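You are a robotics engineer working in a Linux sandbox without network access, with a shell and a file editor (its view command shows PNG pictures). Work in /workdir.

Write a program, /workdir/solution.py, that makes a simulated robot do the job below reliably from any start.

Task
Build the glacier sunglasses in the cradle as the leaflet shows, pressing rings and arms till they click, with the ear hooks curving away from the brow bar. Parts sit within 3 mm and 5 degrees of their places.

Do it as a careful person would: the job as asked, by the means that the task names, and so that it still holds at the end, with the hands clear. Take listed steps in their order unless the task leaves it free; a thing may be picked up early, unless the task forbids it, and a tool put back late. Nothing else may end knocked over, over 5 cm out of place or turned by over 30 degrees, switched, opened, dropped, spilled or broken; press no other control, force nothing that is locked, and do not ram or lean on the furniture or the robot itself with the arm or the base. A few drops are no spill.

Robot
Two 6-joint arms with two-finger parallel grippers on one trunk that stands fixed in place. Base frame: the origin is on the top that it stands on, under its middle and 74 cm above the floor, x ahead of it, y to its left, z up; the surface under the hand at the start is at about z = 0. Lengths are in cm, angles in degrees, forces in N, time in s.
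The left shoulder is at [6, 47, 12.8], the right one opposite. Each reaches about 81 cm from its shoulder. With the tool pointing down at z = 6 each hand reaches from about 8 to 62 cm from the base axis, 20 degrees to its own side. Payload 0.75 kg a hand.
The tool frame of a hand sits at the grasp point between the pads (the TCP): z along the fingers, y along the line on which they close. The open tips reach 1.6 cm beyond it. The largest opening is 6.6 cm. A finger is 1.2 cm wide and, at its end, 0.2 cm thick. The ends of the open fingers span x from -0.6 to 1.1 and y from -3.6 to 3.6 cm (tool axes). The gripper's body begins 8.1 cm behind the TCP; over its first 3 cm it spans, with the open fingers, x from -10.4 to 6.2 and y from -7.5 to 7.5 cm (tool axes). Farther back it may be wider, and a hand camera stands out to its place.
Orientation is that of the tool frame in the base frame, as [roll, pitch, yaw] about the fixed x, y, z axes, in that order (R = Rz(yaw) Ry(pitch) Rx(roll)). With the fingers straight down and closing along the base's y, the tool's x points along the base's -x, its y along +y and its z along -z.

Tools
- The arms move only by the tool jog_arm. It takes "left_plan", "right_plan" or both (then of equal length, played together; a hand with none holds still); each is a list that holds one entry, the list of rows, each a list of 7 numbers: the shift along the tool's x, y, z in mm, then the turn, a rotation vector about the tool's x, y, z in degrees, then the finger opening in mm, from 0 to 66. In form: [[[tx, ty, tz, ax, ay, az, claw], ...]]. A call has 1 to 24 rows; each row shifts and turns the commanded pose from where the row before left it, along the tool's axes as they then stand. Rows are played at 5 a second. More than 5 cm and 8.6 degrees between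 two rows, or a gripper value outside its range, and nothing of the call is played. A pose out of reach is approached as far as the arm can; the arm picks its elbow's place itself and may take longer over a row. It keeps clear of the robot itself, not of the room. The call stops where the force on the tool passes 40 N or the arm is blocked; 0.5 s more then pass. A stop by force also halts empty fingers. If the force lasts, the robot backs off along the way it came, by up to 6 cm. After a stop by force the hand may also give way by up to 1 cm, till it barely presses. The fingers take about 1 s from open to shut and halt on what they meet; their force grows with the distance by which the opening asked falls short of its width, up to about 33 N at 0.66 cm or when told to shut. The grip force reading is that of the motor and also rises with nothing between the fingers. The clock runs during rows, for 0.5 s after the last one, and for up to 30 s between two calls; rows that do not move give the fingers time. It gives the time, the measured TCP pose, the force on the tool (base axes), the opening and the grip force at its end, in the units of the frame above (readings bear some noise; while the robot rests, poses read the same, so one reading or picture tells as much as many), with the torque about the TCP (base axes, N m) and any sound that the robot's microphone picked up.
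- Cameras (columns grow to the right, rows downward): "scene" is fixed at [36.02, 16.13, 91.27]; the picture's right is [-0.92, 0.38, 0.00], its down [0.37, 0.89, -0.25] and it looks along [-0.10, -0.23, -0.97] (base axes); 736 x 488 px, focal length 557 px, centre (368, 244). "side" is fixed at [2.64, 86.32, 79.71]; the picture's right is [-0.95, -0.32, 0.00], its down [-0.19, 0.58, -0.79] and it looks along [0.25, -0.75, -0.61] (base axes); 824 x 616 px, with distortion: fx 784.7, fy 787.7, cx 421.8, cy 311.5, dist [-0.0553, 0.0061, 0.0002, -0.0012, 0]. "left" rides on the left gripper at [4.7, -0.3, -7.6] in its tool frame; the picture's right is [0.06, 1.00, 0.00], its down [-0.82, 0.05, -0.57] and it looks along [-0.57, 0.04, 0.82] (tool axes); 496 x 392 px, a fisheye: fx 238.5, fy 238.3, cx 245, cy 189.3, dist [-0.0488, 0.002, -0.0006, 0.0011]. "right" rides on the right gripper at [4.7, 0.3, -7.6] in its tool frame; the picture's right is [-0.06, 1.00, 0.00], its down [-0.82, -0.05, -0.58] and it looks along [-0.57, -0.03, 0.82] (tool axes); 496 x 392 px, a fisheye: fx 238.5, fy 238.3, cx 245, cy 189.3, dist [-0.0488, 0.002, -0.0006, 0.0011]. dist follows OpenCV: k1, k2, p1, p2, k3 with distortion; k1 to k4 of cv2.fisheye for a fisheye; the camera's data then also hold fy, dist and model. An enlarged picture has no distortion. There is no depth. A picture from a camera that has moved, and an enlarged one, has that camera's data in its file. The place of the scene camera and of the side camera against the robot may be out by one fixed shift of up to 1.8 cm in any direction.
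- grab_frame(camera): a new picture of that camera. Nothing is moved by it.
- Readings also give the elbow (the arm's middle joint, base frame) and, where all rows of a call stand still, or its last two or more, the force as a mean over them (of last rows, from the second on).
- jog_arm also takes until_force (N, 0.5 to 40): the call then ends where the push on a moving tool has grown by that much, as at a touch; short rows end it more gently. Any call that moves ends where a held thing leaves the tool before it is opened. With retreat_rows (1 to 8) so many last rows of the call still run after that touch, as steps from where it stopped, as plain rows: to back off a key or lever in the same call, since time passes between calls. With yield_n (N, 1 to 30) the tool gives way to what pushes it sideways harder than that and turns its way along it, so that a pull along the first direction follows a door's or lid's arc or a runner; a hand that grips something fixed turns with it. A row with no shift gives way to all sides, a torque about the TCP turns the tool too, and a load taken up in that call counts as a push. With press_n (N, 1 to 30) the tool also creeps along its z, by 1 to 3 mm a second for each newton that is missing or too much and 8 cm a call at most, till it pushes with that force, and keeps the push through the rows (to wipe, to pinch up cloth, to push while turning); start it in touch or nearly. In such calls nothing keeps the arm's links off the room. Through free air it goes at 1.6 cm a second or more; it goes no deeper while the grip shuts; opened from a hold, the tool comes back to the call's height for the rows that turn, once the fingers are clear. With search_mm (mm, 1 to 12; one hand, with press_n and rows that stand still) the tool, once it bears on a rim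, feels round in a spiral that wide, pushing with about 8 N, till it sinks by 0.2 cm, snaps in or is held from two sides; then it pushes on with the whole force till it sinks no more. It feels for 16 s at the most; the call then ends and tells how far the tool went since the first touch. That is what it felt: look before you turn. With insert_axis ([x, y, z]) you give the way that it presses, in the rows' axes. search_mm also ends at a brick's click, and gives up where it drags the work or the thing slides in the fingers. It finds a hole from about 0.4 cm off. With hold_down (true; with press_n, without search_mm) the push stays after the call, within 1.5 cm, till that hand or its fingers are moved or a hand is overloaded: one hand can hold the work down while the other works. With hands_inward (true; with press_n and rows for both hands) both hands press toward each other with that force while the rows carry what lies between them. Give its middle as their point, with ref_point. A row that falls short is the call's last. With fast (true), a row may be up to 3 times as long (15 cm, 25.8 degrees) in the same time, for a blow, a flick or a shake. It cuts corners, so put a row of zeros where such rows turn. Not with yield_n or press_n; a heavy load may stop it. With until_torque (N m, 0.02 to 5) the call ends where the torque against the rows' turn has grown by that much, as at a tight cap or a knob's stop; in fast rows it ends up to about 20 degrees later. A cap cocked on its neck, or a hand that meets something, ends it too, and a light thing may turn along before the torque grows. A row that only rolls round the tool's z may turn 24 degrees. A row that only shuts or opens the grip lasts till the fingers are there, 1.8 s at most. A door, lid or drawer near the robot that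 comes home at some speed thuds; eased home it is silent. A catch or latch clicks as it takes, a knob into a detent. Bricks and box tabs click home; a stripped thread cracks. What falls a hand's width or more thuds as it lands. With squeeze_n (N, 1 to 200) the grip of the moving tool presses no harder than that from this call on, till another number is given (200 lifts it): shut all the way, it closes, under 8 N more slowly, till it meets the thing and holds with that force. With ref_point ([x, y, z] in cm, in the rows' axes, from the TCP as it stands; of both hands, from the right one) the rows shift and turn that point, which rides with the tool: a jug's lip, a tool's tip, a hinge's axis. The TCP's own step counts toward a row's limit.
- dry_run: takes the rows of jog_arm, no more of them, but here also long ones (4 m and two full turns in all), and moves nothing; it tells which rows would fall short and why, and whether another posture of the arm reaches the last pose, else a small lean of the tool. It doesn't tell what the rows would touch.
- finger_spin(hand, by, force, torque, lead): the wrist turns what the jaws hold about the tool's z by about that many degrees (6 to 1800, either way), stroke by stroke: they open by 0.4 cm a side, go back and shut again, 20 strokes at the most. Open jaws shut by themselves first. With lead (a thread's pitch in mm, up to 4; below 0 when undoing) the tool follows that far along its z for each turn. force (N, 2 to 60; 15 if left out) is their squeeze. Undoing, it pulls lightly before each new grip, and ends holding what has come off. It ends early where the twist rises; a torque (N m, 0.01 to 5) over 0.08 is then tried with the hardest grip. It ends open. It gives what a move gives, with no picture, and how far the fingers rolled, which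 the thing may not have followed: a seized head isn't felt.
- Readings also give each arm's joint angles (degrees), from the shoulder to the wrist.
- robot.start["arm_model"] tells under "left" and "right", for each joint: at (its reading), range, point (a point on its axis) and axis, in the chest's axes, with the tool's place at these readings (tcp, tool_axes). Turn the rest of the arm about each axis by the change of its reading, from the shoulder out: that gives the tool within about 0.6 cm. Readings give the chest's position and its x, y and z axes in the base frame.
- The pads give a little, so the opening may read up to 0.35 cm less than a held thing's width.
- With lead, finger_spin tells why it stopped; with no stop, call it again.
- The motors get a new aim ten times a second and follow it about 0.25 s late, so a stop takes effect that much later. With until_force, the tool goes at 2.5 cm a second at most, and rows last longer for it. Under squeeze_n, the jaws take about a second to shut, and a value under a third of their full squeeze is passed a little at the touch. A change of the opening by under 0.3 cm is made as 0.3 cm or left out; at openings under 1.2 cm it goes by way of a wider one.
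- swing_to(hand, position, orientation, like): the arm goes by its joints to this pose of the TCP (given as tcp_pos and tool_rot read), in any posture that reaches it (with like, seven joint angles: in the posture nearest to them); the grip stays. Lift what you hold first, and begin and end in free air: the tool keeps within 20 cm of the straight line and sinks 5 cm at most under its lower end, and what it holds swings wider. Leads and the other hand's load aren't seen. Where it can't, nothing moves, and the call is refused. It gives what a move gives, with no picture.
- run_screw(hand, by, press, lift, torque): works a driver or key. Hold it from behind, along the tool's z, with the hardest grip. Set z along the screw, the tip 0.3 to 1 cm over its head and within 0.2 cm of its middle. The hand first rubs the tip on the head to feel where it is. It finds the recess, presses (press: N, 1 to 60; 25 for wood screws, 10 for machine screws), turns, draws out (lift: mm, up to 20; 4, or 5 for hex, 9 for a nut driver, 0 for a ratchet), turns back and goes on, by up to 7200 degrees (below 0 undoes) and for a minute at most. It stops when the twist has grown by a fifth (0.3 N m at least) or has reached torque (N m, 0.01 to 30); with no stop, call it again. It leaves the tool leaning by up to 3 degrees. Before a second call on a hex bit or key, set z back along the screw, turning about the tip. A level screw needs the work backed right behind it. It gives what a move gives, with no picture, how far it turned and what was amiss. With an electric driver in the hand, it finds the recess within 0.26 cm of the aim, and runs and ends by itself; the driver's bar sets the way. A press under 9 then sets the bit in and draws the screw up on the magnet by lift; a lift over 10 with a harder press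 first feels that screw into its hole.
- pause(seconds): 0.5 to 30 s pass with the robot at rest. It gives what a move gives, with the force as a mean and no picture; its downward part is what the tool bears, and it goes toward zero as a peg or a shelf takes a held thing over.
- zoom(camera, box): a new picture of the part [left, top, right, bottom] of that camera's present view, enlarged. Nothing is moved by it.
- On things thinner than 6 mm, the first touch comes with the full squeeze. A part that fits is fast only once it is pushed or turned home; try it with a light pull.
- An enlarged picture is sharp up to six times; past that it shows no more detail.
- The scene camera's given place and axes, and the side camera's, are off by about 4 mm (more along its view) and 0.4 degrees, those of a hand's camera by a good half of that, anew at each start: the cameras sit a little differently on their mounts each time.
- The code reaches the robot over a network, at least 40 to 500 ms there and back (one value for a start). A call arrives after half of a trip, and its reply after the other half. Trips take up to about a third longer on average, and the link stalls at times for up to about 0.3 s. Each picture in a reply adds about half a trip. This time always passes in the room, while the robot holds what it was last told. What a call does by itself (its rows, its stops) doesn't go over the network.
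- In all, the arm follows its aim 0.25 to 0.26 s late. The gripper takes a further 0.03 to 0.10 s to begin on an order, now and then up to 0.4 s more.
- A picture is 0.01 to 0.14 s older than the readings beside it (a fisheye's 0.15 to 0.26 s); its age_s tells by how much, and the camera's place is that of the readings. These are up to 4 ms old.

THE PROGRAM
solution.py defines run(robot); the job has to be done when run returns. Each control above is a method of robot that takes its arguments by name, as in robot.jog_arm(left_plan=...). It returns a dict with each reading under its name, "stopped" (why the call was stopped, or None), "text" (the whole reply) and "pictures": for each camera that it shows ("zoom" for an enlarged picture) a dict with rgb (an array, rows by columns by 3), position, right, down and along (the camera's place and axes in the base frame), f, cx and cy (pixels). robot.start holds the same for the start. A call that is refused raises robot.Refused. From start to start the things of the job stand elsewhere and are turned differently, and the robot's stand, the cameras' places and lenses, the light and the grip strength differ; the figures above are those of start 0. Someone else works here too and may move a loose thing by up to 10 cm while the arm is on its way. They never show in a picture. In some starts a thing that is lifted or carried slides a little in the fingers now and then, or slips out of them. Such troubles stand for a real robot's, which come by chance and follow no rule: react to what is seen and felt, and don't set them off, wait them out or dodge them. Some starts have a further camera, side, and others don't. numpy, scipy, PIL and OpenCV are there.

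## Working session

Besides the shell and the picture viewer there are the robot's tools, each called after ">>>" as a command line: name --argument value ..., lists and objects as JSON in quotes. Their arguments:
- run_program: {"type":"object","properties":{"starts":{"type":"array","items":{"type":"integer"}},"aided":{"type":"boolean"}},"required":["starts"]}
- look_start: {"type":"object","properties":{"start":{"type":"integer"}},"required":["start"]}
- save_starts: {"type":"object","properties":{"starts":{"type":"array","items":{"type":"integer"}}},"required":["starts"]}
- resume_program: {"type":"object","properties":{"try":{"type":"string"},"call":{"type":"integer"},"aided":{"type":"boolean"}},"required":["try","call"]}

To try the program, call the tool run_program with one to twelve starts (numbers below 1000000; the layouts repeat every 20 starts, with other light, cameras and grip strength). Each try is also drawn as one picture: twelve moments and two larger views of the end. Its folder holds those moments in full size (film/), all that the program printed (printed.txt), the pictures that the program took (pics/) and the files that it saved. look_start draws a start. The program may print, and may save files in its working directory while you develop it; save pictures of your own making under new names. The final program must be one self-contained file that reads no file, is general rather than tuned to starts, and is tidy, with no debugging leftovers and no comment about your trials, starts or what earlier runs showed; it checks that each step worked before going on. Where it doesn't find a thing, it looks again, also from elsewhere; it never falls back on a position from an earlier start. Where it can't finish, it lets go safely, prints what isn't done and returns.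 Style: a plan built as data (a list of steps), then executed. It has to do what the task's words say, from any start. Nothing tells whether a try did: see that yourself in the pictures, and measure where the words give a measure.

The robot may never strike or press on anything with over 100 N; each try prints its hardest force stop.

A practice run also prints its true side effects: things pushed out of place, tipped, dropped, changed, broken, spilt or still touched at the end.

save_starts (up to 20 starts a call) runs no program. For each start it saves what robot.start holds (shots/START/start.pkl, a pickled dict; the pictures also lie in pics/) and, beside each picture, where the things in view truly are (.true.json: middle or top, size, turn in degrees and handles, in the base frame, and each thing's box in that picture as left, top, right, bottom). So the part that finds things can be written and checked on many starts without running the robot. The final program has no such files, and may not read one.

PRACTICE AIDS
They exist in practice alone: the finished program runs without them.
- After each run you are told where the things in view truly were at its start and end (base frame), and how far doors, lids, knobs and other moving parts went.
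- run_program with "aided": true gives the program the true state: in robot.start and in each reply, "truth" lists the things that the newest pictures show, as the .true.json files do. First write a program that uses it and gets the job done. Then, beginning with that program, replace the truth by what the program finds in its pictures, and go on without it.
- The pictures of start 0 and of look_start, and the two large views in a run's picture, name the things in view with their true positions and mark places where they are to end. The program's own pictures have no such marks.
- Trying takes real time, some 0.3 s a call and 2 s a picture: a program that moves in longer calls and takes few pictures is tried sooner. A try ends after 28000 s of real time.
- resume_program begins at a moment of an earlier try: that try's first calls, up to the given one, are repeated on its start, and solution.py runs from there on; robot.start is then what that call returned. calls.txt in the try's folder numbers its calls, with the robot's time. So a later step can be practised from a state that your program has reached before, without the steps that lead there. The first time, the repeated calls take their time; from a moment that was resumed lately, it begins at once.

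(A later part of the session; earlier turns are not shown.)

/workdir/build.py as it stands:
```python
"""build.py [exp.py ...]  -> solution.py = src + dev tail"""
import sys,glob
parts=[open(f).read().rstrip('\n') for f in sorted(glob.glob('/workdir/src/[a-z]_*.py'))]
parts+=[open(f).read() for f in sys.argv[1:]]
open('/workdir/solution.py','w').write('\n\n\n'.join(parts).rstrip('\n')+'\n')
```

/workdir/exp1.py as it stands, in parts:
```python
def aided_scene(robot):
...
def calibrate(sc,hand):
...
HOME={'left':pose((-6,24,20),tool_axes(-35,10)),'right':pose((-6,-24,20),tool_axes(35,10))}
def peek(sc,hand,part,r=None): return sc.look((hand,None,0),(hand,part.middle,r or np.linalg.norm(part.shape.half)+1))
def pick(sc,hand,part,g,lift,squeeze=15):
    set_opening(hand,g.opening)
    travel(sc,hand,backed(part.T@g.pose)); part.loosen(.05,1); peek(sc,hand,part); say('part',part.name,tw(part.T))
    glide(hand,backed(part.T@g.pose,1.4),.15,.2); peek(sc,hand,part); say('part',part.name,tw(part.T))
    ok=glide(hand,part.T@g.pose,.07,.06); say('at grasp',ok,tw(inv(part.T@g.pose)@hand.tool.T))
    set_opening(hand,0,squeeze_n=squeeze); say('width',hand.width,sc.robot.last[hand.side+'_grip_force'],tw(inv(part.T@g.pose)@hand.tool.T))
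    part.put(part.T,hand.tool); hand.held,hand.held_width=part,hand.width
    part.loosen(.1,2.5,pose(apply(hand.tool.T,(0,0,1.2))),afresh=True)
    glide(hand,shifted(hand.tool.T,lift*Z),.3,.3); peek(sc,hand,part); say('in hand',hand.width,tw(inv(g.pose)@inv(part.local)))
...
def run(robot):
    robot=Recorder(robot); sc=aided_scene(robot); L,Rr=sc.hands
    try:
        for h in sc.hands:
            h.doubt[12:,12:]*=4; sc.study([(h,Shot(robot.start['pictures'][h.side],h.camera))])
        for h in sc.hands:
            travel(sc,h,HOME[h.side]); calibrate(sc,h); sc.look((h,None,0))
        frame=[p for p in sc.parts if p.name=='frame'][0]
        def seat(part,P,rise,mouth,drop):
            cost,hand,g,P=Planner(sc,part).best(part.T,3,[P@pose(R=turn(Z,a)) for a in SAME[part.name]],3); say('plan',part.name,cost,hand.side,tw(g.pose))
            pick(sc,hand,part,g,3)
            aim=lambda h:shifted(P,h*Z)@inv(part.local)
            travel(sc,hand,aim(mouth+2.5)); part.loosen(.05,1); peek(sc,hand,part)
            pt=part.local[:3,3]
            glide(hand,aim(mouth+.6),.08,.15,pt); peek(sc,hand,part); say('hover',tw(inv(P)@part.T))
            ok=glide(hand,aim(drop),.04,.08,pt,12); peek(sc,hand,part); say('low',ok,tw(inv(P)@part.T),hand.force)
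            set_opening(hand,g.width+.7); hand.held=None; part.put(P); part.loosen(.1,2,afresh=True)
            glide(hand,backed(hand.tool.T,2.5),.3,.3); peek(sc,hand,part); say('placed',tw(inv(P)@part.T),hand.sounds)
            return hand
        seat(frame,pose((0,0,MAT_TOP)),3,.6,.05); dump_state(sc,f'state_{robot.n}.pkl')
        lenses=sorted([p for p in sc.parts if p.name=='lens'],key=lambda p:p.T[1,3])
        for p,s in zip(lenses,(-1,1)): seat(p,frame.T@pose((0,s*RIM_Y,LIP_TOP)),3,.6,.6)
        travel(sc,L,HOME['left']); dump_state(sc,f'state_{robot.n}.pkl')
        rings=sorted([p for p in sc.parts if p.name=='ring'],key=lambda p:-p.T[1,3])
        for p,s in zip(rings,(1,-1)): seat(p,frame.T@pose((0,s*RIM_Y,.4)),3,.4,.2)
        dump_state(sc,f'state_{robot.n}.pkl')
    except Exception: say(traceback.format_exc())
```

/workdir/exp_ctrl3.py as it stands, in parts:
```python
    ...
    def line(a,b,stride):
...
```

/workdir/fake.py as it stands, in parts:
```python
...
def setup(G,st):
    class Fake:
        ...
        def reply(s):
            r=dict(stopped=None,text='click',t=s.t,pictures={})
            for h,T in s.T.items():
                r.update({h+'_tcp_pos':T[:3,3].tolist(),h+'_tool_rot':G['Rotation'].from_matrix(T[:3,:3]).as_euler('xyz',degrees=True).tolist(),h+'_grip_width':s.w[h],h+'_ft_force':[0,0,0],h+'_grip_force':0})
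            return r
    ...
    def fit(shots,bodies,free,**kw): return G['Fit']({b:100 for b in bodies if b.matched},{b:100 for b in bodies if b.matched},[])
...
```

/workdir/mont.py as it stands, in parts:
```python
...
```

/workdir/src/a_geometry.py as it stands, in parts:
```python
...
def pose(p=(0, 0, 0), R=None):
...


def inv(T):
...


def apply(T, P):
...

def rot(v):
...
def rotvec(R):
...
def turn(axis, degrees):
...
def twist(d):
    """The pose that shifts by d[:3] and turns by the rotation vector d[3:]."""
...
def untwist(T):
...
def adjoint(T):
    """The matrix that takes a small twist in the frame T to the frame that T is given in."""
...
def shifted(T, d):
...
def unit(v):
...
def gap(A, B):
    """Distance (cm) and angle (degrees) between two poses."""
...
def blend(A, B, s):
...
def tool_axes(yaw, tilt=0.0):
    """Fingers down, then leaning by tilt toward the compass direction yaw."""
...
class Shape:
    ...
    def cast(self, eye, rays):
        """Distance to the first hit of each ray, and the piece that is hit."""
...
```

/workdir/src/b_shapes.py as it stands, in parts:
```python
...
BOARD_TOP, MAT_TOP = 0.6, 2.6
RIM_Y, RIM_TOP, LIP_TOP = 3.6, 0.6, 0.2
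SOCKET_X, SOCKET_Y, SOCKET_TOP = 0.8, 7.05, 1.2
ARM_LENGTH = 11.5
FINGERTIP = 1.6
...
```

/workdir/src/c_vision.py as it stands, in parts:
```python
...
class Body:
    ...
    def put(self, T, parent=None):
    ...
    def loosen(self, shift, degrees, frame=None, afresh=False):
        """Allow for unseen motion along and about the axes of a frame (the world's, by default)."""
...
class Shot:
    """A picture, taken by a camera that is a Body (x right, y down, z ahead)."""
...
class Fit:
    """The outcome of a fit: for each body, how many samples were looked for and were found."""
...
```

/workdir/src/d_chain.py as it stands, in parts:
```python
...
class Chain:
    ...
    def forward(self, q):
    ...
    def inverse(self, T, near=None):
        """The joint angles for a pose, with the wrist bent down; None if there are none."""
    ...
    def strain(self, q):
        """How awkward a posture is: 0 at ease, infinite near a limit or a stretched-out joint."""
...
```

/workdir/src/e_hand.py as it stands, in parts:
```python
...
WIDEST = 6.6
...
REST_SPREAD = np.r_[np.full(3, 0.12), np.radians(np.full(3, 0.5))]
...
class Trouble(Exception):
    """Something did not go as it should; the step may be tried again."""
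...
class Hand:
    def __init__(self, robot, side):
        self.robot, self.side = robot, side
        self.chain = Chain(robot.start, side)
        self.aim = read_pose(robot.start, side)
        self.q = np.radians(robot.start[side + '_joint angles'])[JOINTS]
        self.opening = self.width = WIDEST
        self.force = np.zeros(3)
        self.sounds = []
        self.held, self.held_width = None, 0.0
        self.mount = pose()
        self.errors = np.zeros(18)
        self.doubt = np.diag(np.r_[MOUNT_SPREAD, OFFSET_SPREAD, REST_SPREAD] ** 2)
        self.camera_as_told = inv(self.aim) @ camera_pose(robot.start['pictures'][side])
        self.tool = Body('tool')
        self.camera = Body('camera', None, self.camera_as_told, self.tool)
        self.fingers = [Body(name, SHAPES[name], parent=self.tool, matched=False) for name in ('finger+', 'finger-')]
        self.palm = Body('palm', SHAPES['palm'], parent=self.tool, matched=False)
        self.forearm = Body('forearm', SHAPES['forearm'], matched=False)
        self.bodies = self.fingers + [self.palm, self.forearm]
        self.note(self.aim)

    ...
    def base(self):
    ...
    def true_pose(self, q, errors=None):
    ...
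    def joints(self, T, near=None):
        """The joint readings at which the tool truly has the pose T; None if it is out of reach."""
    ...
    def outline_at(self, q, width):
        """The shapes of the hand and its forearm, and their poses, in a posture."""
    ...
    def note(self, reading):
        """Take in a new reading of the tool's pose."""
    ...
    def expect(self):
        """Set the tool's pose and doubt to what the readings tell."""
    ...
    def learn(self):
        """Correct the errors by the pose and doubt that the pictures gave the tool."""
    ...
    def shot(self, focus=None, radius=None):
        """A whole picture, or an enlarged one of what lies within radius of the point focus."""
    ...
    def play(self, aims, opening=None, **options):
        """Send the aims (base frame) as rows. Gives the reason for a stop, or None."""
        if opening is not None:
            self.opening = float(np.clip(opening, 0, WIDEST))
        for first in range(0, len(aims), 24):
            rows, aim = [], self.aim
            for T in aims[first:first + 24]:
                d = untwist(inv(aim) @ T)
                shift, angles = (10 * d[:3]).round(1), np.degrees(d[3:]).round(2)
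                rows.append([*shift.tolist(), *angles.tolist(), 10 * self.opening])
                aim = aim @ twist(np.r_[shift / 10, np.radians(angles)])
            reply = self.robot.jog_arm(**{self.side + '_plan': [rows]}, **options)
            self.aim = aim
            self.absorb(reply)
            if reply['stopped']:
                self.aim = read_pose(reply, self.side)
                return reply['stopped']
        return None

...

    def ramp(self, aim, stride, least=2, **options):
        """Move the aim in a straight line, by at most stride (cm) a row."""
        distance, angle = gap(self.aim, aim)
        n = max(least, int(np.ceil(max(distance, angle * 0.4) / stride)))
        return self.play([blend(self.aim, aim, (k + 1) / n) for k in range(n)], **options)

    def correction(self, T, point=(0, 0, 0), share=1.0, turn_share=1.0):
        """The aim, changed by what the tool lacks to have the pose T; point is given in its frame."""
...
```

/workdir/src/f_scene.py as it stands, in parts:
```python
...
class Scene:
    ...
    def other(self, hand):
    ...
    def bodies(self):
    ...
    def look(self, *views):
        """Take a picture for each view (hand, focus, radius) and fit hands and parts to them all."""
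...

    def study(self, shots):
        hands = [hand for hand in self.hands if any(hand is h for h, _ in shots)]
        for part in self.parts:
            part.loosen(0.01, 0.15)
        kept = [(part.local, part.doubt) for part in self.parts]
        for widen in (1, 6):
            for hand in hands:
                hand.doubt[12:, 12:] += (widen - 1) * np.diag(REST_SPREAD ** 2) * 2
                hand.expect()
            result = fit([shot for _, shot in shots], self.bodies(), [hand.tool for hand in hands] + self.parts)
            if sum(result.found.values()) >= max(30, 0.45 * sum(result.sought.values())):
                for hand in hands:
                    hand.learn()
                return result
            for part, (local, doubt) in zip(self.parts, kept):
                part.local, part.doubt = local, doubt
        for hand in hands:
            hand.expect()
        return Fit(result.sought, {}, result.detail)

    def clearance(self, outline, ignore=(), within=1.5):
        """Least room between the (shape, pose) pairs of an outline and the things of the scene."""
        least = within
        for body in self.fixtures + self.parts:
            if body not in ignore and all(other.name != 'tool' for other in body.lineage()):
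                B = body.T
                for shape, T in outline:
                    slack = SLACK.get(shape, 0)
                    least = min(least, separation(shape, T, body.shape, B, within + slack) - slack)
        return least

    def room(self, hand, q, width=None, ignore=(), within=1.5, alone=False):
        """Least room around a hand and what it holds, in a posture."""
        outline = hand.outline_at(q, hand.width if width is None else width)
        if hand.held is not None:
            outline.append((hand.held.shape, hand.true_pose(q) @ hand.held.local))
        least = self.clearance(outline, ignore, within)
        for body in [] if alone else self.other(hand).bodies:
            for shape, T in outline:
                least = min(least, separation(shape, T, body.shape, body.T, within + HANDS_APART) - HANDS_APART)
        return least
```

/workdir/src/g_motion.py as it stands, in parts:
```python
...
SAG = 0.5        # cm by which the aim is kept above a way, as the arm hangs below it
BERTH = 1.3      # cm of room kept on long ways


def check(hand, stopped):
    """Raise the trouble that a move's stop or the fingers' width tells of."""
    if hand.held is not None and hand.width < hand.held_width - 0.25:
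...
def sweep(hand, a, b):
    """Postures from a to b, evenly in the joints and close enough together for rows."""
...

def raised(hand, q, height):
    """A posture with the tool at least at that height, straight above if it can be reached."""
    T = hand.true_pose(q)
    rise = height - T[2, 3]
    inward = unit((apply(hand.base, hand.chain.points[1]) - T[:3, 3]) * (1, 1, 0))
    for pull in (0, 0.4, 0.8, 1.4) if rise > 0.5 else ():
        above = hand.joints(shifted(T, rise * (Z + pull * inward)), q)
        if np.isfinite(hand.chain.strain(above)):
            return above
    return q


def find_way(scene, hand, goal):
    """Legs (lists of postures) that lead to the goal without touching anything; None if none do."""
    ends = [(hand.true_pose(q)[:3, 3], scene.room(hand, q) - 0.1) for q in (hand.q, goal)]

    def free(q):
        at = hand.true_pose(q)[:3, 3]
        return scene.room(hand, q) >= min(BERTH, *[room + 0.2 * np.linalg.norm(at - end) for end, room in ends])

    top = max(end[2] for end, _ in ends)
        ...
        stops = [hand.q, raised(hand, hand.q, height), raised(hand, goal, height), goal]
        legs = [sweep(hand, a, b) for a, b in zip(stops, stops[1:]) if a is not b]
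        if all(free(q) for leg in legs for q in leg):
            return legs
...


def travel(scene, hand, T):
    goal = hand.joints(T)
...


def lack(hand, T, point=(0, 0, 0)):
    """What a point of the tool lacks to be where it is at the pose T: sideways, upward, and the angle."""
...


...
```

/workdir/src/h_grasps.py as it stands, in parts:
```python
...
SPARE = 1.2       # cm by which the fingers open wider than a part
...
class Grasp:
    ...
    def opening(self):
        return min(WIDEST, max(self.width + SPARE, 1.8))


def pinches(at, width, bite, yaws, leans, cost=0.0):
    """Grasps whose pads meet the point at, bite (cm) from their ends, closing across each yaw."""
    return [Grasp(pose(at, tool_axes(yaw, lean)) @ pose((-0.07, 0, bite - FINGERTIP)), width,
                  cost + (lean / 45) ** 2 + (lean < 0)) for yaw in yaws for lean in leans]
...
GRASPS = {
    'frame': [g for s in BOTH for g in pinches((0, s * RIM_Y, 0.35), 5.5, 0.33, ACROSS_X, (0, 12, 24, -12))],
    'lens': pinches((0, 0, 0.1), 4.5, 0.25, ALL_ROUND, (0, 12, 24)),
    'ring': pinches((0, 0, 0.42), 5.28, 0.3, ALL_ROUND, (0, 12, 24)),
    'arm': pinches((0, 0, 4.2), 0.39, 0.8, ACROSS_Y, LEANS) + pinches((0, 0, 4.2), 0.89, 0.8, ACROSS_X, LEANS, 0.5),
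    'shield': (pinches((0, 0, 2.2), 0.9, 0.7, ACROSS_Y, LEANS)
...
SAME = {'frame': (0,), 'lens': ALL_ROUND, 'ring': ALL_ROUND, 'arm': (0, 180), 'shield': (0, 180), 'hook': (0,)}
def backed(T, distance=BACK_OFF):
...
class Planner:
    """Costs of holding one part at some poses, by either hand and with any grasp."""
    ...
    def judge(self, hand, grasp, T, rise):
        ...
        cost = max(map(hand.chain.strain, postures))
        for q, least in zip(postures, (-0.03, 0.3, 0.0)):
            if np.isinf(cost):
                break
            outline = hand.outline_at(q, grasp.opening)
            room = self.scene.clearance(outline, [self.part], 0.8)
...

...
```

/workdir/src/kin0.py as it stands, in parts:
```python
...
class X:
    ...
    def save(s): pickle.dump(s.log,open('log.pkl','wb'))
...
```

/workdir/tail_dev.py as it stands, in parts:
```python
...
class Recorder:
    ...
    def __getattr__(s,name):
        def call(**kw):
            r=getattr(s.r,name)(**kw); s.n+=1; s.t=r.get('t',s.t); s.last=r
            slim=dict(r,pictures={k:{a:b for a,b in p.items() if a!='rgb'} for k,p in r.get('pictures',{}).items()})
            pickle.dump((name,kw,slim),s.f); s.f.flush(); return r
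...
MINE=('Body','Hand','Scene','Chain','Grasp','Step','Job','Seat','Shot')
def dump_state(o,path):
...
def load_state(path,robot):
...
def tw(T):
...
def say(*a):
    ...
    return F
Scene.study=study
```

```bash
cd /workdir
python - <<'E'
p='/workdir/src/g_motion.py'; s=open(p).read()
s=s[:s.index("def lack(")]+'''def line(A, B, stride):
    """Poses from A to B, at most stride (cm) apart."""
    distance, angle = gap(A, B)
    n = max(1, int(np.ceil(max(distance, 0.4 * angle) / stride)))
    return [blend(A, B, (k + 1) / n) for k in range(n)]


def shift(hand, d, stride=0.3, **options):
    check(hand, hand.play(line(hand.aim, shifted(hand.aim, hand.base[:3, :3].T @ d), stride), **options))


def lack(hand, T, point=(0, 0, 0), back=Z):
    """What a point of the tool lacks to be where it is at the pose T: sideways, backward, and the angle."""
    miss = apply(T, point) - apply(hand.tool.T, point)
    return np.linalg.norm(np.cross(miss, back)), miss @ back, gap(hand.tool.T, T)[1]


def settle(hand, T, within=0.1, height=0.15, point=(0, 0, 0), back=Z, tries=7):
    """Come in on the pose T by the same slow way, each time aiming off by what was missed.

    Friction then holds every joint back alike, so a move that goes on from here keeps its line.
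    """
    for attempt in range(tries):
        aside, ahead, angle = lack(hand, T, point, back)
        if hand.poised and aside < within and abs(ahead) < height and angle < 1.0:
            return True
        share = 1.0 if attempt < 2 else max(0.45, 1.5 / attempt) if aside < 0.15 else 0.9
        aim = hand.correction(T, point, share)
        if hand.lead(aim, T) > LEAD_LIMIT:
            raise Trouble(f'something holds the {hand.side} hand up')
        top = shifted(aim, RUN_UP * hand.base[:3, :3].T @ back)
        way_out, way_in = line(hand.aim, top, 0.45), line(top, aim, 0.13)
        for aims in [way_out + way_in] if len(way_out + way_in) <= 24 else [way_out, way_in]:
            check(hand, hand.play(aims))
        hand.poised = True
    aside, ahead, _ = lack(hand, T, point, back)
    return aside < within and abs(ahead) < height


def sink(hand, depth, firm=TOUCH, way=-Z, step=0.25):
    """Go on by depth, or till the aim leads by firm (cm) more than it did. Gives that extra lead."""
    start, aimed = hand.tool.T[:3, 3], 0.0
    while True:
        gone = (hand.tool.T[:3, 3] - start) @ way
        if gone > depth - 0.04 or aimed - gone > firm:
            return aimed - gone
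        more = np.clip(depth - gone, 0.1, step)
        shift(hand, more * way, 0.08)
        aimed += more


def set_opening(hand, opening, **options):
    poised = hand.poised
    hand.play([hand.aim] * 2, opening, **options)
    hand.poised = poised


def vantage(scene, hand, focus, across=None, size=1.0, unlike=()):
    """A free pose with a clear view of the focus, if need be across another line of sight."""
    offers = []
    for yaw, lean, distance in itertools.product(range(0, 360, 20), (0, 20, 35, 50), (8, 11, 15, 20)):
        T = pose(focus, tool_axes(yaw, lean)) @ pose((0, 0, -distance))
        sight = unit(focus - apply(T, hand.camera.local[:3, 3]))
        slant = 0 if across is None else 4 * (sight @ across) ** 2
        offers.append((distance / 10 + slant + sum(3 * max(0, sight @ u) ** 8 for u in unlike), T))
    best, others = (np.inf, None), [body for body in scene.bodies() if body not in hand.bodies]
    for cost, T in sorted(offers, key=lambda offer: offer[0]):
        if cost > best[0]:
            break
        q = hand.joints(T)
        cost += hand.chain.strain(q)
        if cost < best[0] and scene.room(hand, q, WIDEST, within=2.5) > 2.0:
            eye = apply(T, hand.camera.local[:3, 3])
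            if scene.in_sight(eye, focus, size, others):
                best = cost, T
    return best[1]
'''
s=s.replace('''BERTH = 1.3      # cm of room kept on long ways
''','''BERTH = 1.3      # cm of room kept on long ways
RUN_UP = 1.8     # cm of slow way in which the joints take up their play
TOUCH = 0.4      # cm by which the aim gains on a tool that has met something
LEAD_LIMIT = 1.8  # cm by which the aim may lie below the tool in free air
''')
open(p,'w').write(s)
p='/workdir/src/e_hand.py'; s=open(p).read()
s=s[:s.index("    def ramp(")]+'''    def correction(self, T, point=(0, 0, 0), share=1.0):
        """The aim, changed by what the tool lacks to have the pose T; point is given in its frame."""
        q = self.joints(T, self.q)
        if q is None:
            raise Trouble('a pose is out of reach')
        now, goal = self.chain.forward(self.q), self.chain.forward(q)
        R = rot(share * rotvec(goal[:3, :3] @ now[:3, :3].T)) @ self.aim[:3, :3]
        at = apply(self.aim, point) + share * (apply(goal, point) - apply(now, point))
        return pose(at - R @ np.asarray(point, float), R)

    def lead(self, aim, T):
        """How far an aim lies below the reading that goes with the true pose T."""
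        return self.chain.forward(self.joints(T, self.q))[2, 3] - aim[2, 3]
'''
s=s.replace("        self.sounds = []\n","        self.sounds = []\n        self.poised = False\n").replace('''        if opening is not None:
            self.opening''','''        self.poised = False
        if opening is not None:
            self.opening''')
open(p,'w').write(s)
p='/workdir/src/f_scene.py'; s=open(p).read()
a=s.index("    def study("); b=s.index("    def clearance(")
s=s[:a]+'''    def study(self, shots):
        """Fit to (hand, shot) pairs; what fits badly is given more play and fitted again."""
        hands = [hand for hand in self.hands if any(hand is h for h, _ in shots)]
        free = [hand.tool for hand in hands] + self.parts
        for part in self.parts:
            part.loosen(0.01, 0.15)
        kept = [(part.local, part.doubt) for part in self.parts]
        best, poor = None, []
        for widen in (0, 1, 3):
            for part, (local, doubt) in zip(self.parts, kept):
                part.local, part.doubt = local, doubt
                if part in poor:
                    part.loosen(0.12 * widen, 2.5 * widen)
            for hand in hands:
                if self.board in poor:
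                    hand.doubt[12:, 12:] += np.diag(2 * widen * REST_SPREAD) ** 2
                hand.expect()
            result = fit([shot for _, shot in shots], self.bodies(), free)
            if best is None or sum(result.found.values()) > 1.04 * sum(best[0].found.values()):
                best = result, [(body.local, body.doubt) for body in free], [hand.doubt.copy() for hand in hands]
            poor = [body for body, n in best[0].sought.items() if n >= 25 and best[0].share(body) < 0.55]
            if not poor:
                break
        result, poses, doubts = best
        if sum(result.found.values()) < max(30, 0.4 * sum(result.sought.values())):
            result, poses = Fit(result.sought, {}, result.detail), [None] * len(hands) + kept
        for body, fitted in zip(free, poses):
            body.local, body.doubt = fitted or (body.local, body.doubt)
        for hand, doubt in zip(hands, doubts):
            hand.doubt = doubt
            hand.learn() if result.found else hand.expect()
        return result

    def jolt(self):
        """Allow for the board having slid under a touch."""
        for hand in self.hands:
            A = adjoint(inv(hand.base)) * np.r_[0.08, 0.08, 0, 0, 0, np.radians(0.2)]
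            hand.doubt[:6, :6] += A @ A.T

    def in_sight(self, eye, focus, size, bodies):
        """Whether nothing hides what lies within size of the focus."""
        targets = focus + 0.6 * size * np.vstack([np.zeros(3), np.eye(3), -np.eye(3)[:2]])
        distance = np.linalg.norm(focus - eye)
        for body in bodies:
            V = inv(body.T)
            if body.shape.cast(apply(V, eye), unit(targets - eye) @ V[:3, :3].T)[0].min() < distance - 3 * size:
                return False
        return True

'''+s[b:]
open(p,'w').write(s)
p='/workdir/tail_dev.py'; s=open(p).read()
s=s.replace("s.last=r\n","s.last=r; s.truth=r.get('truth',getattr(s,'truth',None))\n")
s+='''
NAMES={'glacier frame':'frame','dark lens':'lens','lens ring':'ring','temple arm':'arm','side shield':'shield','ear hook':'hook'}
def true_of(robot,part):
    tr=robot.__dict__.get('truth') or []; c=[t for t in tr if t['name']=='frame cradle']
    if c: robot.origin=np.array([*c[0]['centre'][:2],0]); robot.yaw=c[0]['yaw']+90
    o=robot.__dict__.get('origin'); L=[t for t in tr if NAMES.get(t['name'])==part.name]
    if o is None or not L: return ''
    R=turn(Z,-robot.yaw); t=min(L,key=lambda t:np.linalg.norm(R@(t['centre']-o)-part.middle))
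    return f"TRUE {R@(t['centre']-o)} yaw {t['yaw']+90-robot.yaw} tilt {t.get('tilt')} size {t['size']} MINE {part.middle}"
'''
open(p,'w').write(s)
E
cat > exp2.py <<'E'
exec(open('/workdir/exp1.py').read().split('def pick(')[0])
def pick(sc,hand,part,g,lift,squeeze=15):
    set_opening(hand,g.opening); T=lambda:part.T@g.pose
    travel(sc,hand,backed(T())); part.loosen(.05,1); peek(sc,hand,part); back=-T()[:3,2]
    settle(hand,backed(T(),1.5),.15,.4,back=back); peek(sc,hand,part); say('part',part.name,tw(part.T))
    ok=settle(hand,backed(T(),.25),.08,.15,back=back); ex=sink(hand,-lack(hand,T(),back=back)[1],way=-back); say('at grasp',ok,'%.2f'%ex,tw(inv(T())@hand.tool.T))
    set_opening(hand,0,squeeze_n=squeeze); say('width',hand.width,sc.robot.last[hand.side+'_grip_force'],tw(inv(T())@hand.tool.T))
    part.put(part.T,hand.tool); hand.held,hand.held_width=part,hand.width; sc.jolt()
    part.loosen(.1,2.5,pose(apply(hand.tool.T,(0,0,1.2))),afresh=True)
    shift(hand,(lift+1)*Z,.15); peek(sc,hand,part); say('in hand',hand.width,tw(inv(g.pose)@inv(part.local)))
def both(sc,hand,focus,r):
    o=sc.other(hand); return sc.look((hand,None,0),(o,None,0),(hand,focus,r),(o,focus,r))
def state(hand,tag):
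    r=hand.robot.last; u=hand.chain.inverse(hand.aim,hand.q); rad=unit(np.r_[(hand.chain.forward(hand.q)[:3,3]-hand.chain.points[1])[:2],0]); B=np.array([rad,np.cross(Z,rad),Z])
    say('   ',tag,hand.robot.n,'tool',tw(hand.tool.T)[:18],'lag',np.degrees(u-hand.q),'F',(B@hand.force).round(0),'w',hand.width,hand.sounds,r['stopped'] or '')
def push(hand,most,step=.3,until=True):
    hand.sounds=[]; z0=hand.tool.T[2,3]; a=0
    while a-(z0-hand.tool.T[2,3])<most and a<6:
        st=hand.play(line(hand.aim,shifted(hand.aim,-step*Z),.08)); a+=step; state(hand,'push %.1f'%a)
        if st or (until and 'click' in hand.sounds): say(hand.robot.last['text'][-600:]); break
    return 0 if st else a-(z0-hand.tool.T[2,3])
def seat(sc,part,P,lift,mouth,r,squeeze=15,press=0,depth=None):
    P=P.copy(); cost,hand,g,Q=Planner(sc,part).best(part.T,lift,[P@pose(R=turn(Z,a)) for a in SAME[part.name]],mouth+2); say('PLAN',part.name,cost,hand.side,tw(g.pose)); o=sc.other(hand)
    frame=[p for p in sc.parts if p.name=='frame'][0]; par=None if part is frame else frame; rel=Q if par is None else inv(frame.T)@Q
    goal=lambda:rel if par is None else frame.T@rel
    travel(sc,o,HOME[o.side]); pick(sc,hand,part,g,lift,squeeze)
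    aim=lambda h:shifted(goal(),h*Z)@inv(part.local); focus=lambda:apply(goal(),(0,0,mouth+.3))
    travel(sc,hand,aim(mouth+2.5)); part.loosen(.05,1); peek(sc,hand,part)
    V=vantage(sc,o,focus(),unit(focus()-hand.camera.T[:3,3])); say('vantage',tw(V)); set_opening(o,WIDEST); travel(sc,o,V)
    settle(hand,aim(mouth+1.5),.2,.4,part.local[:3,3]); part.loosen(.05,1); both(sc,hand,focus()+Z,r+1); say('high',tw(inv(goal())@part.T))
    if part.name in('arm','hook','shield'): o.shot(apply(part.T,(0,0,.5)),.8); hand.shot(apply(part.T,(0,0,.5)),.8)
    for k in range(3):
        ok=settle(hand,aim(mouth+.35),.04,.15,part.local[:3,3]); both(sc,hand,focus(),r); e=untwist(inv(goal())@part.T); say('hover',ok,tw(twist(e)),true_of(sc.robot,part))
        if np.hypot(*e[:2])<.05: break
    if part.name=='shield':
        sink(hand,2.6,step=.6); both(sc,hand,part.middle,r); say('threaded',tw(inv(goal())@part.T)); state(hand,'thr'); travel(sc,o,HOME[o.side])
        for k in range(3): ex=sink(hand,2.2,.6,step=.8); peek(sc,hand,part); say('slid %.2f'%ex,tw(inv(goal())@part.T),tw(frame.T)); state(hand,'slid')
        ex=sink(hand,3,.5); peek(sc,hand,part)
    else:
        ex=sink(hand,part.T[2,3]-goal()[2,3]+1 if depth is None else depth); state(hand,'touch'); part.loosen(.05,1); sc.jolt(); both(sc,hand,focus(),r)
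    say('low %.2f'%ex,tw(inv(goal())@part.T),true_of(sc.robot,part))
    if press: ex+=push(hand,press); part.loosen(.1,1); both(sc,hand,focus(),r); say('pressed',tw(inv(goal())@part.T),true_of(sc.robot,part))
    shift(hand,max(0,ex-.1)*Z,.15); state(hand,'eased'); set_opening(hand,g.width+(.4 if g.width>3 else 1.5)); hand.held=None
    T=part.T; T[2,3]=goal()[2,3] if part.name in('lens','frame') else T[2,3]; part.put(T,par); part.loosen(.1,2,afresh=True); sc.jolt()
    shift(hand,-3.5*hand.tool.T[:3,2],.3)
    both(sc,hand,focus() if part.name!='shield' else part.middle,r+.5); say('PLACED',tw(inv(goal())@part.T),true_of(sc.robot,part),hand.sounds)
    return hand
def press_ring(sc,hand,part):
    T=lambda:pose(part.T[:3,3]+(0,0,.5+FINGERTIP),tool_axes(yaw))
    yaw=min(range(0,360,20),key=lambda a:hand.chain.strain(hand.joints(pose(part.T[:3,3]+(0,0,3),tool_axes(a))))+gap(pose(R=tool_axes(a)),hand.tool.T)[1]/100)
    set_opening(hand,4.5); settle(hand,backed(T(),1.5),.2,.4); peek(sc,hand,part); settle(hand,backed(T(),.3),.07,.2); state(hand,'over'); ex=push(hand,2.6); shift(hand,(ex+3)*Z,.3); sc.jolt(); part.loosen(.1,2)
    both(sc,hand,part.middle,3.3); say('RING',tw(part.local),true_of(sc.robot,part))
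def run(robot):
    robot=Recorder(robot); sc=aided_scene(robot)
    try:
        for h in sc.hands:
            h.doubt[12:,12:]*=4; sc.study([(h,Shot(robot.start['pictures'][h.side],h.camera))])
        for h in sc.hands:
            travel(sc,h,HOME[h.side]); calibrate(sc,h); sc.look((h,None,0))
        P=lambda n,key:sorted([p for p in sc.parts if p.name==n],key=lambda p:key*p.T[1,3])
        frame=P('frame',1)[0]; save=lambda:dump_state(sc,f'state_{robot.n}.pkl')
        seat(sc,frame,pose((0,0,MAT_TOP)),1.5,.6,7); save()
        for p,s in zip(P('lens',1),(-1,1)): seat(sc,p,frame.T@pose((0,s*RIM_Y,LIP_TOP)),1,.7,3.3); save()
        for p,s in zip(P('ring',-1),(1,-1)): h=seat(sc,p,frame.T@pose((0,s*RIM_Y,.4)),1,.25,3.3); save(); press_ring(sc,h,p); save()
        for p,s in zip(P('arm',1),(-1,1)): seat(sc,p,frame.T@pose((SOCKET_X,s*SOCKET_Y,.2)),3,1.0,1.5,33,2.6); save()
        arms=P('arm',1)
        for p,a in zip(P('shield',-1),arms[::-1]): seat(sc,p,a.T@pose((0,0,1.0)),2,ARM_LENGTH-1.0,2.5); save()
        for p,a in zip(P('hook',-1),arms[::-1]): seat(sc,p,frame.T@pose(apply(a.local,(0,0,ARM_LENGTH-1.2))),1.5,1.2,2); save()
        for h in sc.hands: travel(sc,h,HOME[h.side])
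    except Exception: say(traceback.format_exc())
E
python build.py tail_dev.py exp2.py && time python fake.py 10; grep -v 'look@\|push\|^cal' /tmp/fake/dev.txt | cut -c1-150 | tail -50
```

```text
sim t 55.50000000000022 pics 22 cpu 0.9742515087127686
PLAN frame 1.559998829542009 left [0.00 3.67 1.62 | 127.3 -127.3 -0.0]
part frame [8.50 16.50 1.50 | 0.0 0.0 0.0]
at grasp True 0.00 [0.00 0.00 -0.00 | 0.0 0.0 -0.0]
width 0.0 0 [0.00 0.00 -0.00 | 0.0 0.0 -0.0]
in hand 0.0 [0.00 0.00 -0.00 | 0.0 0.0 -0.0]
vantage [-8.80 -7.39 13.14 | -45.0 123.6 21.0]
high [0.00 -0.00 2.10 | 0.0 0.0 0.0]
Traceback (most recent call last):
  File "/workdir/solution.py", line 1243, in run
    seat(sc,frame,pose((0,0,MAT_TOP)),1.5,.6,7); save()
    ~~~~^^^^^^^^^^^^^^^^^^^^^^^^^^^^^^^^^^^^^^^
  File "/workdir/solution.py", line 1214, in seat
    ok=settle(hand,aim(mouth+.35),.04,.15,part.local[:3,3]); both(sc,hand,focus(),r); e=untwist(inv(goal())@part.T); say('hover',ok,tw(twist(e)),true_
                                                                                                                                                 ~~~~~
  File "/workdir/solution.py", line 1173, in true_of
    tr=robot.__dict__.get('truth') or []; c=[t for t in tr if t['name']=='frame cradle']
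                                                        ^^
TypeError: 'function' object is not iterable

real	0m2.161s
user	0m1.817s
sys	0m0.201s
```

```bash
cd /workdir && sed -i "s/getattr(s,'truth',None)/s.__dict__.get('truth')/" tail_dev.py && python build.py tail_dev.py exp2.py && time python fake.py 10; grep 'PLAN\|vantage\|Error\|Trouble\|line ' /tmp/fake/dev.txt | cut -c1-150 | tail -50
```

```text
sim t 364.5999999999905 pics 138 cpu 8.126320838928223
PLAN frame 1.559998829542009 left [0.00 3.67 1.62 | 127.3 -127.3 -0.0]
vantage [-8.80 -7.39 13.14 | -45.0 123.6 21.0]
PLAN lens 1.0535117638186613 left [0.04 -0.06 1.45 | 90.0 155.9 0.0]
vantage [-15.32 -3.60 16.66 | 0.0 130.0 0.0]
PLAN lens 0.750000061542395 left [0.05 -0.04 1.45 | 61.6 169.1 0.0]
vantage [-15.32 3.60 16.66 | 0.0 130.0 0.0]
PLAN ring 0.42383664538950777 right [0.05 0.04 1.72 | 61.6 -169.1 -0.0]
vantage [-15.32 3.60 16.41 | 0.0 130.0 0.0]
PLAN ring 0.3169808566913341 right [0.05 0.04 1.72 | 61.6 -169.1 -0.0]
vantage [-15.32 -3.60 16.41 | 0.0 130.0 0.0]
PLAN arm 0.21173030660868591 right [-0.14 0.00 4.99 | 0.0 165.0 0.0]
  File "/workdir/solution.py", line 1246, in run
  File "/workdir/solution.py", line 1207, in seat
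  File "/workdir/solution.py", line 1185, in pick
  File "/workdir/solution.py", line 937, in travel
    raise Trouble(f'there is no free way for the {hand.side} hand')
sol.Trouble: there is no free way for the right hand
real	0m9.158s
user	0m8.668s
sys	0m0.371s
```

```bash
cd /workdir && sed -i "s/and a<6:/and a<(6 if 'fake' not in os.getcwd() else .2):/" exp2.py && sed -i "s/^        ex=sink(hand,part.T\[2,3\]-goal()\[2,3\]+1 if/        ex=sink(hand,part.T[2,3]-goal()[2,3]+('fake' not in os.getcwd()) if/; s/ex=sink(hand,3,.5); peek/ex=sink(hand,3 if 'fake' not in os.getcwd() else 1,.5); peek/" exp2.py && python build.py tail_dev.py exp2.py && for s in 10 5 8; do python fake.py $s; grep 'PLAN\|vantage\|Error\|Trouble\|line ' /tmp/fake/dev.txt | cut -c1-150 | tail -n +11; done
```

```text
sim t 334.59999999999167 pics 138 cpu 7.44606614112854
PLAN arm 0.21173032566185182 right [-0.14 0.00 4.99 | 0.0 165.0 0.0]
  File "/workdir/solution.py", line 1246, in run
  File "/workdir/solution.py", line 1207, in seat
  File "/workdir/solution.py", line 1185, in pick
  File "/workdir/solution.py", line 937, in travel
    raise Trouble(f'there is no free way for the {hand.side} hand')
sol.Trouble: there is no free way for the right hand
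sim t 326.1999999999921 pics 138 cpu 7.898990154266357
PLAN arm 0.21172090112325123 right [-0.14 0.00 4.99 | 0.0 165.0 0.0]
  File "/workdir/solution.py", line 1246, in run
  File "/workdir/solution.py", line 1207, in seat
  File "/workdir/solution.py", line 1185, in pick
  File "/workdir/solution.py", line 937, in travel
    raise Trouble(f'there is no free way for the {hand.side} hand')
sol.Trouble: there is no free way for the right hand
sim t 317.19999999999243 pics 138 cpu 7.584860563278198
PLAN arm 0.21173352705224724 right [-0.14 0.00 4.99 | 0.0 165.0 0.0]
  File "/workdir/solution.py", line 1246, in run
  File "/workdir/solution.py", line 1207, in seat
  File "/workdir/solution.py", line 1185, in pick
  File "/workdir/solution.py", line 937, in travel
    raise Trouble(f'there is no free way for the {hand.side} hand')
sol.Trouble: there is no free way for the right hand
```

```bash
cd /workdir && python - <<'E'
p='/workdir/src/h_grasps.py'; s=open(p).read()
s=s.replace('''        return min(WIDEST, max(self.width + SPARE, 1.8))
''','''        return min(WIDEST, max(self.width + SPARE, 1.8))

    @property
    def wide(self):
        return min(WIDEST, self.width + 2.4 * BERTH)
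''').replace('''        for q, least in zip(postures, (-0.03, 0.3, 0.0)):''','''        for q, least, width in zip(postures, (-0.03, 0.3, 0.0), (grasp.opening, grasp.wide, grasp.opening)):''').replace("hand.outline_at(q, grasp.opening)","hand.outline_at(q, width)")
open(p,'w').write(s)
E
sed -i "s/set_opening(hand,g.opening); T=lambda/set_opening(hand,g.wide); T=lambda/; s/    settle(hand,backed(T(),1.5),.15,.4,back=back); peek/    set_opening(hand,g.opening); settle(hand,backed(T(),1.5),.15,.4,back=back); peek/; s/g.width+(.4 if g.width>3 else 1.5)/g.width+(.4 if g.width>3 else 3)/" exp2.py;  python build.py tail_dev.py exp2.py && for s in 10 5 8; do python fake.py $s; grep 'PLAN\|vantage\|Error\|Trouble\|line ' /tmp/fake/dev.txt | cut -c1-150 | tail -n +11; done
```

```text
sim t 405.9999999999885 pics 168 cpu 6.865786552429199
PLAN arm 0.21173032566185182 right [-0.14 0.00 4.99 | 0.0 165.0 0.0]
vantage [-14.52 -7.05 16.96 | 0.0 130.0 0.0]
PLAN arm 0.2118055413647783 left [-0.14 0.00 4.99 | 0.0 165.0 0.0]
  File "/workdir/solution.py", line 1250, in run
  File "/workdir/solution.py", line 1211, in seat
  File "/workdir/solution.py", line 937, in travel
    raise Trouble(f'there is no free way for the {hand.side} hand')
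sol.Trouble: there is no free way for the right hand
sim t 397.59999999998894 pics 168 cpu 5.924376487731934
PLAN arm 0.21172090112325123 right [-0.14 0.00 4.99 | 0.0 165.0 0.0]
vantage [-14.52 -7.05 16.96 | 0.0 130.0 0.0]
PLAN arm 0.21179290184109414 left [-0.14 0.00 4.99 | 0.0 165.0 0.0]
  File "/workdir/solution.py", line 1250, in run
  File "/workdir/solution.py", line 1211, in seat
  File "/workdir/solution.py", line 937, in travel
    raise Trouble(f'there is no free way for the {hand.side} hand')
sol.Trouble: there is no free way for the right hand
sim t 387.39999999998935 pics 168 cpu 6.468567848205566
PLAN arm 0.21173352705224724 right [-0.14 0.00 4.99 | 0.0 165.0 0.0]
vantage [-14.52 -7.05 16.96 | 0.0 130.0 0.0]
PLAN arm 0.21181055038572946 left [-0.14 0.00 4.99 | 0.0 165.0 0.0]
  File "/workdir/solution.py", line 1250, in run
  File "/workdir/solution.py", line 1211, in seat
  File "/workdir/solution.py", line 937, in travel
    raise Trouble(f'there is no free way for the {hand.side} hand')
sol.Trouble: there is no free way for the right hand
```

```bash
cd /workdir && python - <<'E'
p='/workdir/src/g_motion.py'; s=open(p).read()
s=s.replace('''def raised(hand, q, height):''','''def straight(hand, a, b):
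    """Postures from a to b that keep the tool on a straight line."""
    postures = [hand.joints(T, a) for T in line(hand.true_pose(a), hand.true_pose(b), 1.5)]
    return sweep(hand, a, b) if any(q is None for q in postures) else postures


def raised(hand, q, height):''').replace('''        legs = [sweep(hand, a, b) for a, b in zip(stops, stops[1:]) if a is not b]''','''        legs = [way(hand, a, b) for way, a, b in zip((straight, sweep, straight), stops, stops[1:]) if a is not b]''')
open(p,'w').write(s)
E
python build.py tail_dev.py exp2.py && for s in 10 5 8; do python fake.py $s; grep 'PLAN\|vantage\|Error\|Trouble\|line ' /tmp/fake/dev.txt | cut -c1-150 | tail -n +11; done
```

```text
sim t 421.2999999999878 pics 168 cpu 6.28192663192749
PLAN arm 0.21173032566185182 right [-0.14 0.00 4.99 | 0.0 165.0 0.0]
vantage [-14.52 -7.05 16.96 | 0.0 130.0 0.0]
PLAN arm 0.2118055413647783 left [-0.14 0.00 4.99 | 0.0 165.0 0.0]
  File "/workdir/solution.py", line 1256, in run
  File "/workdir/solution.py", line 1217, in seat
  File "/workdir/solution.py", line 1195, in pick
  File "/workdir/solution.py", line 943, in travel
    raise Trouble(f'there is no free way for the {hand.side} hand')
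sol.Trouble: there is no free way for the left hand
sim t 412.29999999998824 pics 168 cpu 6.766618013381958
PLAN arm 0.21172090112325118 right [-0.14 0.00 4.99 | 0.0 165.0 0.0]
vantage [-14.52 -7.05 16.96 | 0.0 130.0 0.0]
PLAN arm 0.21179290184109414 left [-0.14 0.00 4.99 | 0.0 165.0 0.0]
  File "/workdir/solution.py", line 1256, in run
  File "/workdir/solution.py", line 1217, in seat
  File "/workdir/solution.py", line 1195, in pick
  File "/workdir/solution.py", line 943, in travel
    raise Trouble(f'there is no free way for the {hand.side} hand')
sol.Trouble: there is no free way for the left hand
sim t 400.4999999999887 pics 168 cpu 6.359841823577881
PLAN arm 0.21173352705224724 right [-0.14 0.00 4.99 | 0.0 165.0 0.0]
vantage [-14.52 -7.05 16.96 | 0.0 130.0 0.0]
PLAN arm 0.21181055038572946 left [-0.14 0.00 4.99 | 0.0 165.0 0.0]
  File "/workdir/solution.py", line 1256, in run
  File "/workdir/solution.py", line 1217, in seat
  File "/workdir/solution.py", line 1195, in pick
  File "/workdir/solution.py", line 943, in travel
    raise Trouble(f'there is no free way for the {hand.side} hand')
sol.Trouble: there is no free way for the left hand
```

```bash
cd /workdir && cat > t2.py <<'E'
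from dev import *
import fake
exec(open('tail_dev.py').read().replace("Scene.study=study",""))
import glob
f=sorted(glob.glob('/tmp/fake/state_*.pkl'),key=os.path.getmtime)[-1]
r=fake.setup(globals(),8); sc=load_state(f,r); L,R=sc.hands
print(tw(L.tool.T),L.width,tw(R.tool.T))
R.aim=R.chain.forward(R.joints(pose((-6,-24,20),tool_axes(35,10)))); R.note(R.aim)
part=[p for p in sc.parts if p.name=='arm' and p.parent is None][0]
g=[g for g in GRASPS['arm'] if abs(g.pose[0,3]+.14)<.01 and g.pose[0,2]>0][0]; L.width=g.wide
goal=L.joints(backed(part.T@g.pose)); print(sc.room(L,goal),sc.room(L,L.q))
for h in(12,20,26):
    stops=[L.q,raised(L,L.q,h),raised(L,goal,h),goal]
    print(h,[np.round([sc.room(L,q) for q in way(L,a,b)],1) for way,a,b in zip((straight,sweep,straight),stops,stops[1:]) if a is not b],tw(L.true_pose(stops[2])))
E
python t2.py
```

```text
[-14.52 -7.04 17.45 | 0.0 130.0 -0.0] 6.6 [1.83 -7.05 10.86 | 178.5 -0.0 -23.5]
1.5 1.5
12 [array([1.5, 1.5, 1.5, 1.5, 1.5, 1.5, 1.5, 1.5, 1.5, 1.5, 1.5, 1.4, 1.5]), array([1.5, 1.5])] [8.65 3.10 12.00 | -0.0 165.0 -0.0]
20 [array([1.5, 1.5]), array([1.5, 1.5, 1.4, 1.1, 1.1, 1.5, 1.5, 1.5, 1.5, 1.5, 1.5, 1.5, 1.5]), array([1.5, 1.5, 1.5, 1.5, 1.5, 1.5, 1.5, 1.5])] [8.65 3.10 20.00 | -0.0 165.0 -0.0]
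26 [array([1.5, 1.5, 1.5, 1.5, 1.5, 1.5]), array([1.5, 1.5, 1.5, 1.5, 1.5, 1.5, 1.5, 1.5, 1.5, 1.5, 1.5, 1.5, 1.5]), array([1.5, 1.5, 1.5, 1.5, 1.5, 1.5, 1.5, 1.5, 1.3, 1. , 0.8, 1.2, 1.5])] [4.39 8.39 26.00 | -0.0 165.0 -0.0]
```

```bash
cd /workdir && python - <<'E'
p='/workdir/src/g_motion.py'; s=open(p).read()
a=s.index("def raised("); b=s.index("def travel(")
s=s[:a]+'''def raised(hand, q, height, backward):
    """A posture with the tool at least at that height: straight up or back along the fingers, as it can be reached."""
    T = hand.true_pose(q)
    rise, up = height - T[2, 3], T[:3, 2] / min(T[2, 2], -0.5) if backward else Z
    inward = unit((apply(hand.base, hand.chain.points[1]) - T[:3, 3]) * (1, 1, 0))
    for pull in (0, 0.2, 0.4, 0.8, 1.4) if rise > 0.5 else ():
        above = hand.joints(shifted(T, rise * (up + pull * inward)), q)
        if np.isfinite(hand.chain.strain(above)):
            return above
    return q


def find_way(scene, hand, goal):
    """Legs (lists of postures) that lead low to the goal without touching anything; None if none do."""
    ends = [(hand.true_pose(q)[:3, 3], scene.room(hand, q) - 0.1) for q in (hand.q, goal)]

    def free(q, berth):
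        at = hand.true_pose(q)[:3, 3]
        return scene.room(hand, q) >= min(berth, *[room + 0.15 * np.linalg.norm(at - end) for end, room in ends])

    low = min(end[2] for end, _ in ends)
    for berth, rise, backward in itertools.product((BERTH, BERTH / 2), (0, 2, 4, 7, 10, 14, 18, 23, 29), (0, 1)):
        stops = [hand.q, *[raised(hand, q, low + rise, backward) for q in (hand.q, goal)], goal]
        legs = [way(hand, a, b) for way, a, b in zip((straight, sweep, straight), stops, stops[1:]) if a is not b]
        if all(free(q, berth) for leg in legs for q in leg):
            return legs
    return None


'''+s[b:]
open(p,'w').write(s)
E
python build.py tail_dev.py exp2.py && for s in 10 5 8; do python fake.py $s; grep 'PLAN\|vantage\|Error\|Trouble\|line ' /tmp/fake/dev.txt | cut -c1-150 | tail -n +13; done
```

```text
sim t 555.8999999999916 pics 220 cpu 12.38174843788147
PLAN arm 0.2118055413647783 left [-0.14 0.00 4.99 | 0.0 165.0 0.0]
vantage [-14.52 7.05 16.96 | 0.0 130.0 0.0]
PLAN shield 2.42875957953889 right [-0.00 0.55 1.98 | 111.6 111.6 -27.8]
vantage [-8.02 14.44 23.94 | 45.0 123.6 -21.0]
  File "/workdir/solution.py", line 1258, in run
  File "/workdir/solution.py", line 1227, in seat
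  File "/workdir/solution.py", line 1206, in state
KeyError: 'stopped'
sim t 542.399999999989 pics 220 cpu 12.532829761505127
PLAN arm 0.21179290184109417 left [-0.14 0.00 4.99 | 0.0 165.0 0.0]
vantage [-14.52 7.05 16.96 | 0.0 130.0 0.0]
PLAN shield 3.127835823749711 right [-0.00 -0.55 1.98 | -111.6 111.6 27.8]
vantage [-8.02 14.44 23.94 | 45.0 123.6 -21.0]
  File "/workdir/solution.py", line 1258, in run
  File "/workdir/solution.py", line 1227, in seat
  File "/workdir/solution.py", line 1206, in state
KeyError: 'stopped'
sim t 530.099999999987 pics 220 cpu 11.193309307098389
PLAN arm 0.21181055038572946 left [-0.14 0.00 4.99 | 0.0 165.0 0.0]
vantage [-14.52 7.05 16.96 | 0.0 130.0 0.0]
PLAN shield 1.2548232466708902 left [-0.36 0.00 3.03 | 0.0 152.0 0.0]
vantage [6.53 -2.89 23.94 | -125.0 72.1 58.3]
  File "/workdir/solution.py", line 1258, in run
  File "/workdir/solution.py", line 1227, in seat
  File "/workdir/solution.py", line 1206, in state
KeyError: 'stopped'
```

```bash
cd /workdir && sed -i "s/r\['stopped'\] or '')/r.get('stopped') or '')/" exp2.py && python build.py tail_dev.py exp2.py && for s in 10 8; do python fake.py $s; grep 'PLAN\|vantage\|Error\|Trouble\|line ' /tmp/fake/dev.txt | cut -c1-150 | tail -n +17; done
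```

```text
sim t 842.300000000043 pics 318 cpu 16.46854591369629
PLAN shield 0.5750925500558937 right [0.17 -0.00 3.09 | -178.5 0.0 23.5]
vantage [-6.88 6.22 27.16 | 66.7 115.6 -31.1]
PLAN hook 1.6853354659091333 right [-0.59 0.00 2.21 | 0.0 140.0 0.0]
vantage [6.53 17.00 23.94 | 125.0 72.1 -58.3]
PLAN hook 1.4947482389596046e-07 right [0.07 0.00 2.40 | 0.0 180.0 0.0]
vantage [8.44 6.22 27.16 | 125.0 72.1 -58.3]
sim t 811.7000000000376 pics 318 cpu 15.329948902130127
PLAN shield 0.6066625919903637 right [0.36 -0.00 3.03 | -174.7 0.0 43.5]
vantage [6.52 2.91 23.95 | 125.0 72.1 -58.3]
PLAN hook 1.6915653770874046 right [-0.59 0.00 2.21 | 0.0 140.0 0.0]
vantage [6.53 17.01 23.94 | 125.0 72.1 -58.3]
PLAN hook 9.689743895137229e-08 right [-0.07 0.00 2.40 | 180.0 -0.0 0.0]
vantage [-6.88 6.22 27.16 | 66.7 115.6 -31.1]
```

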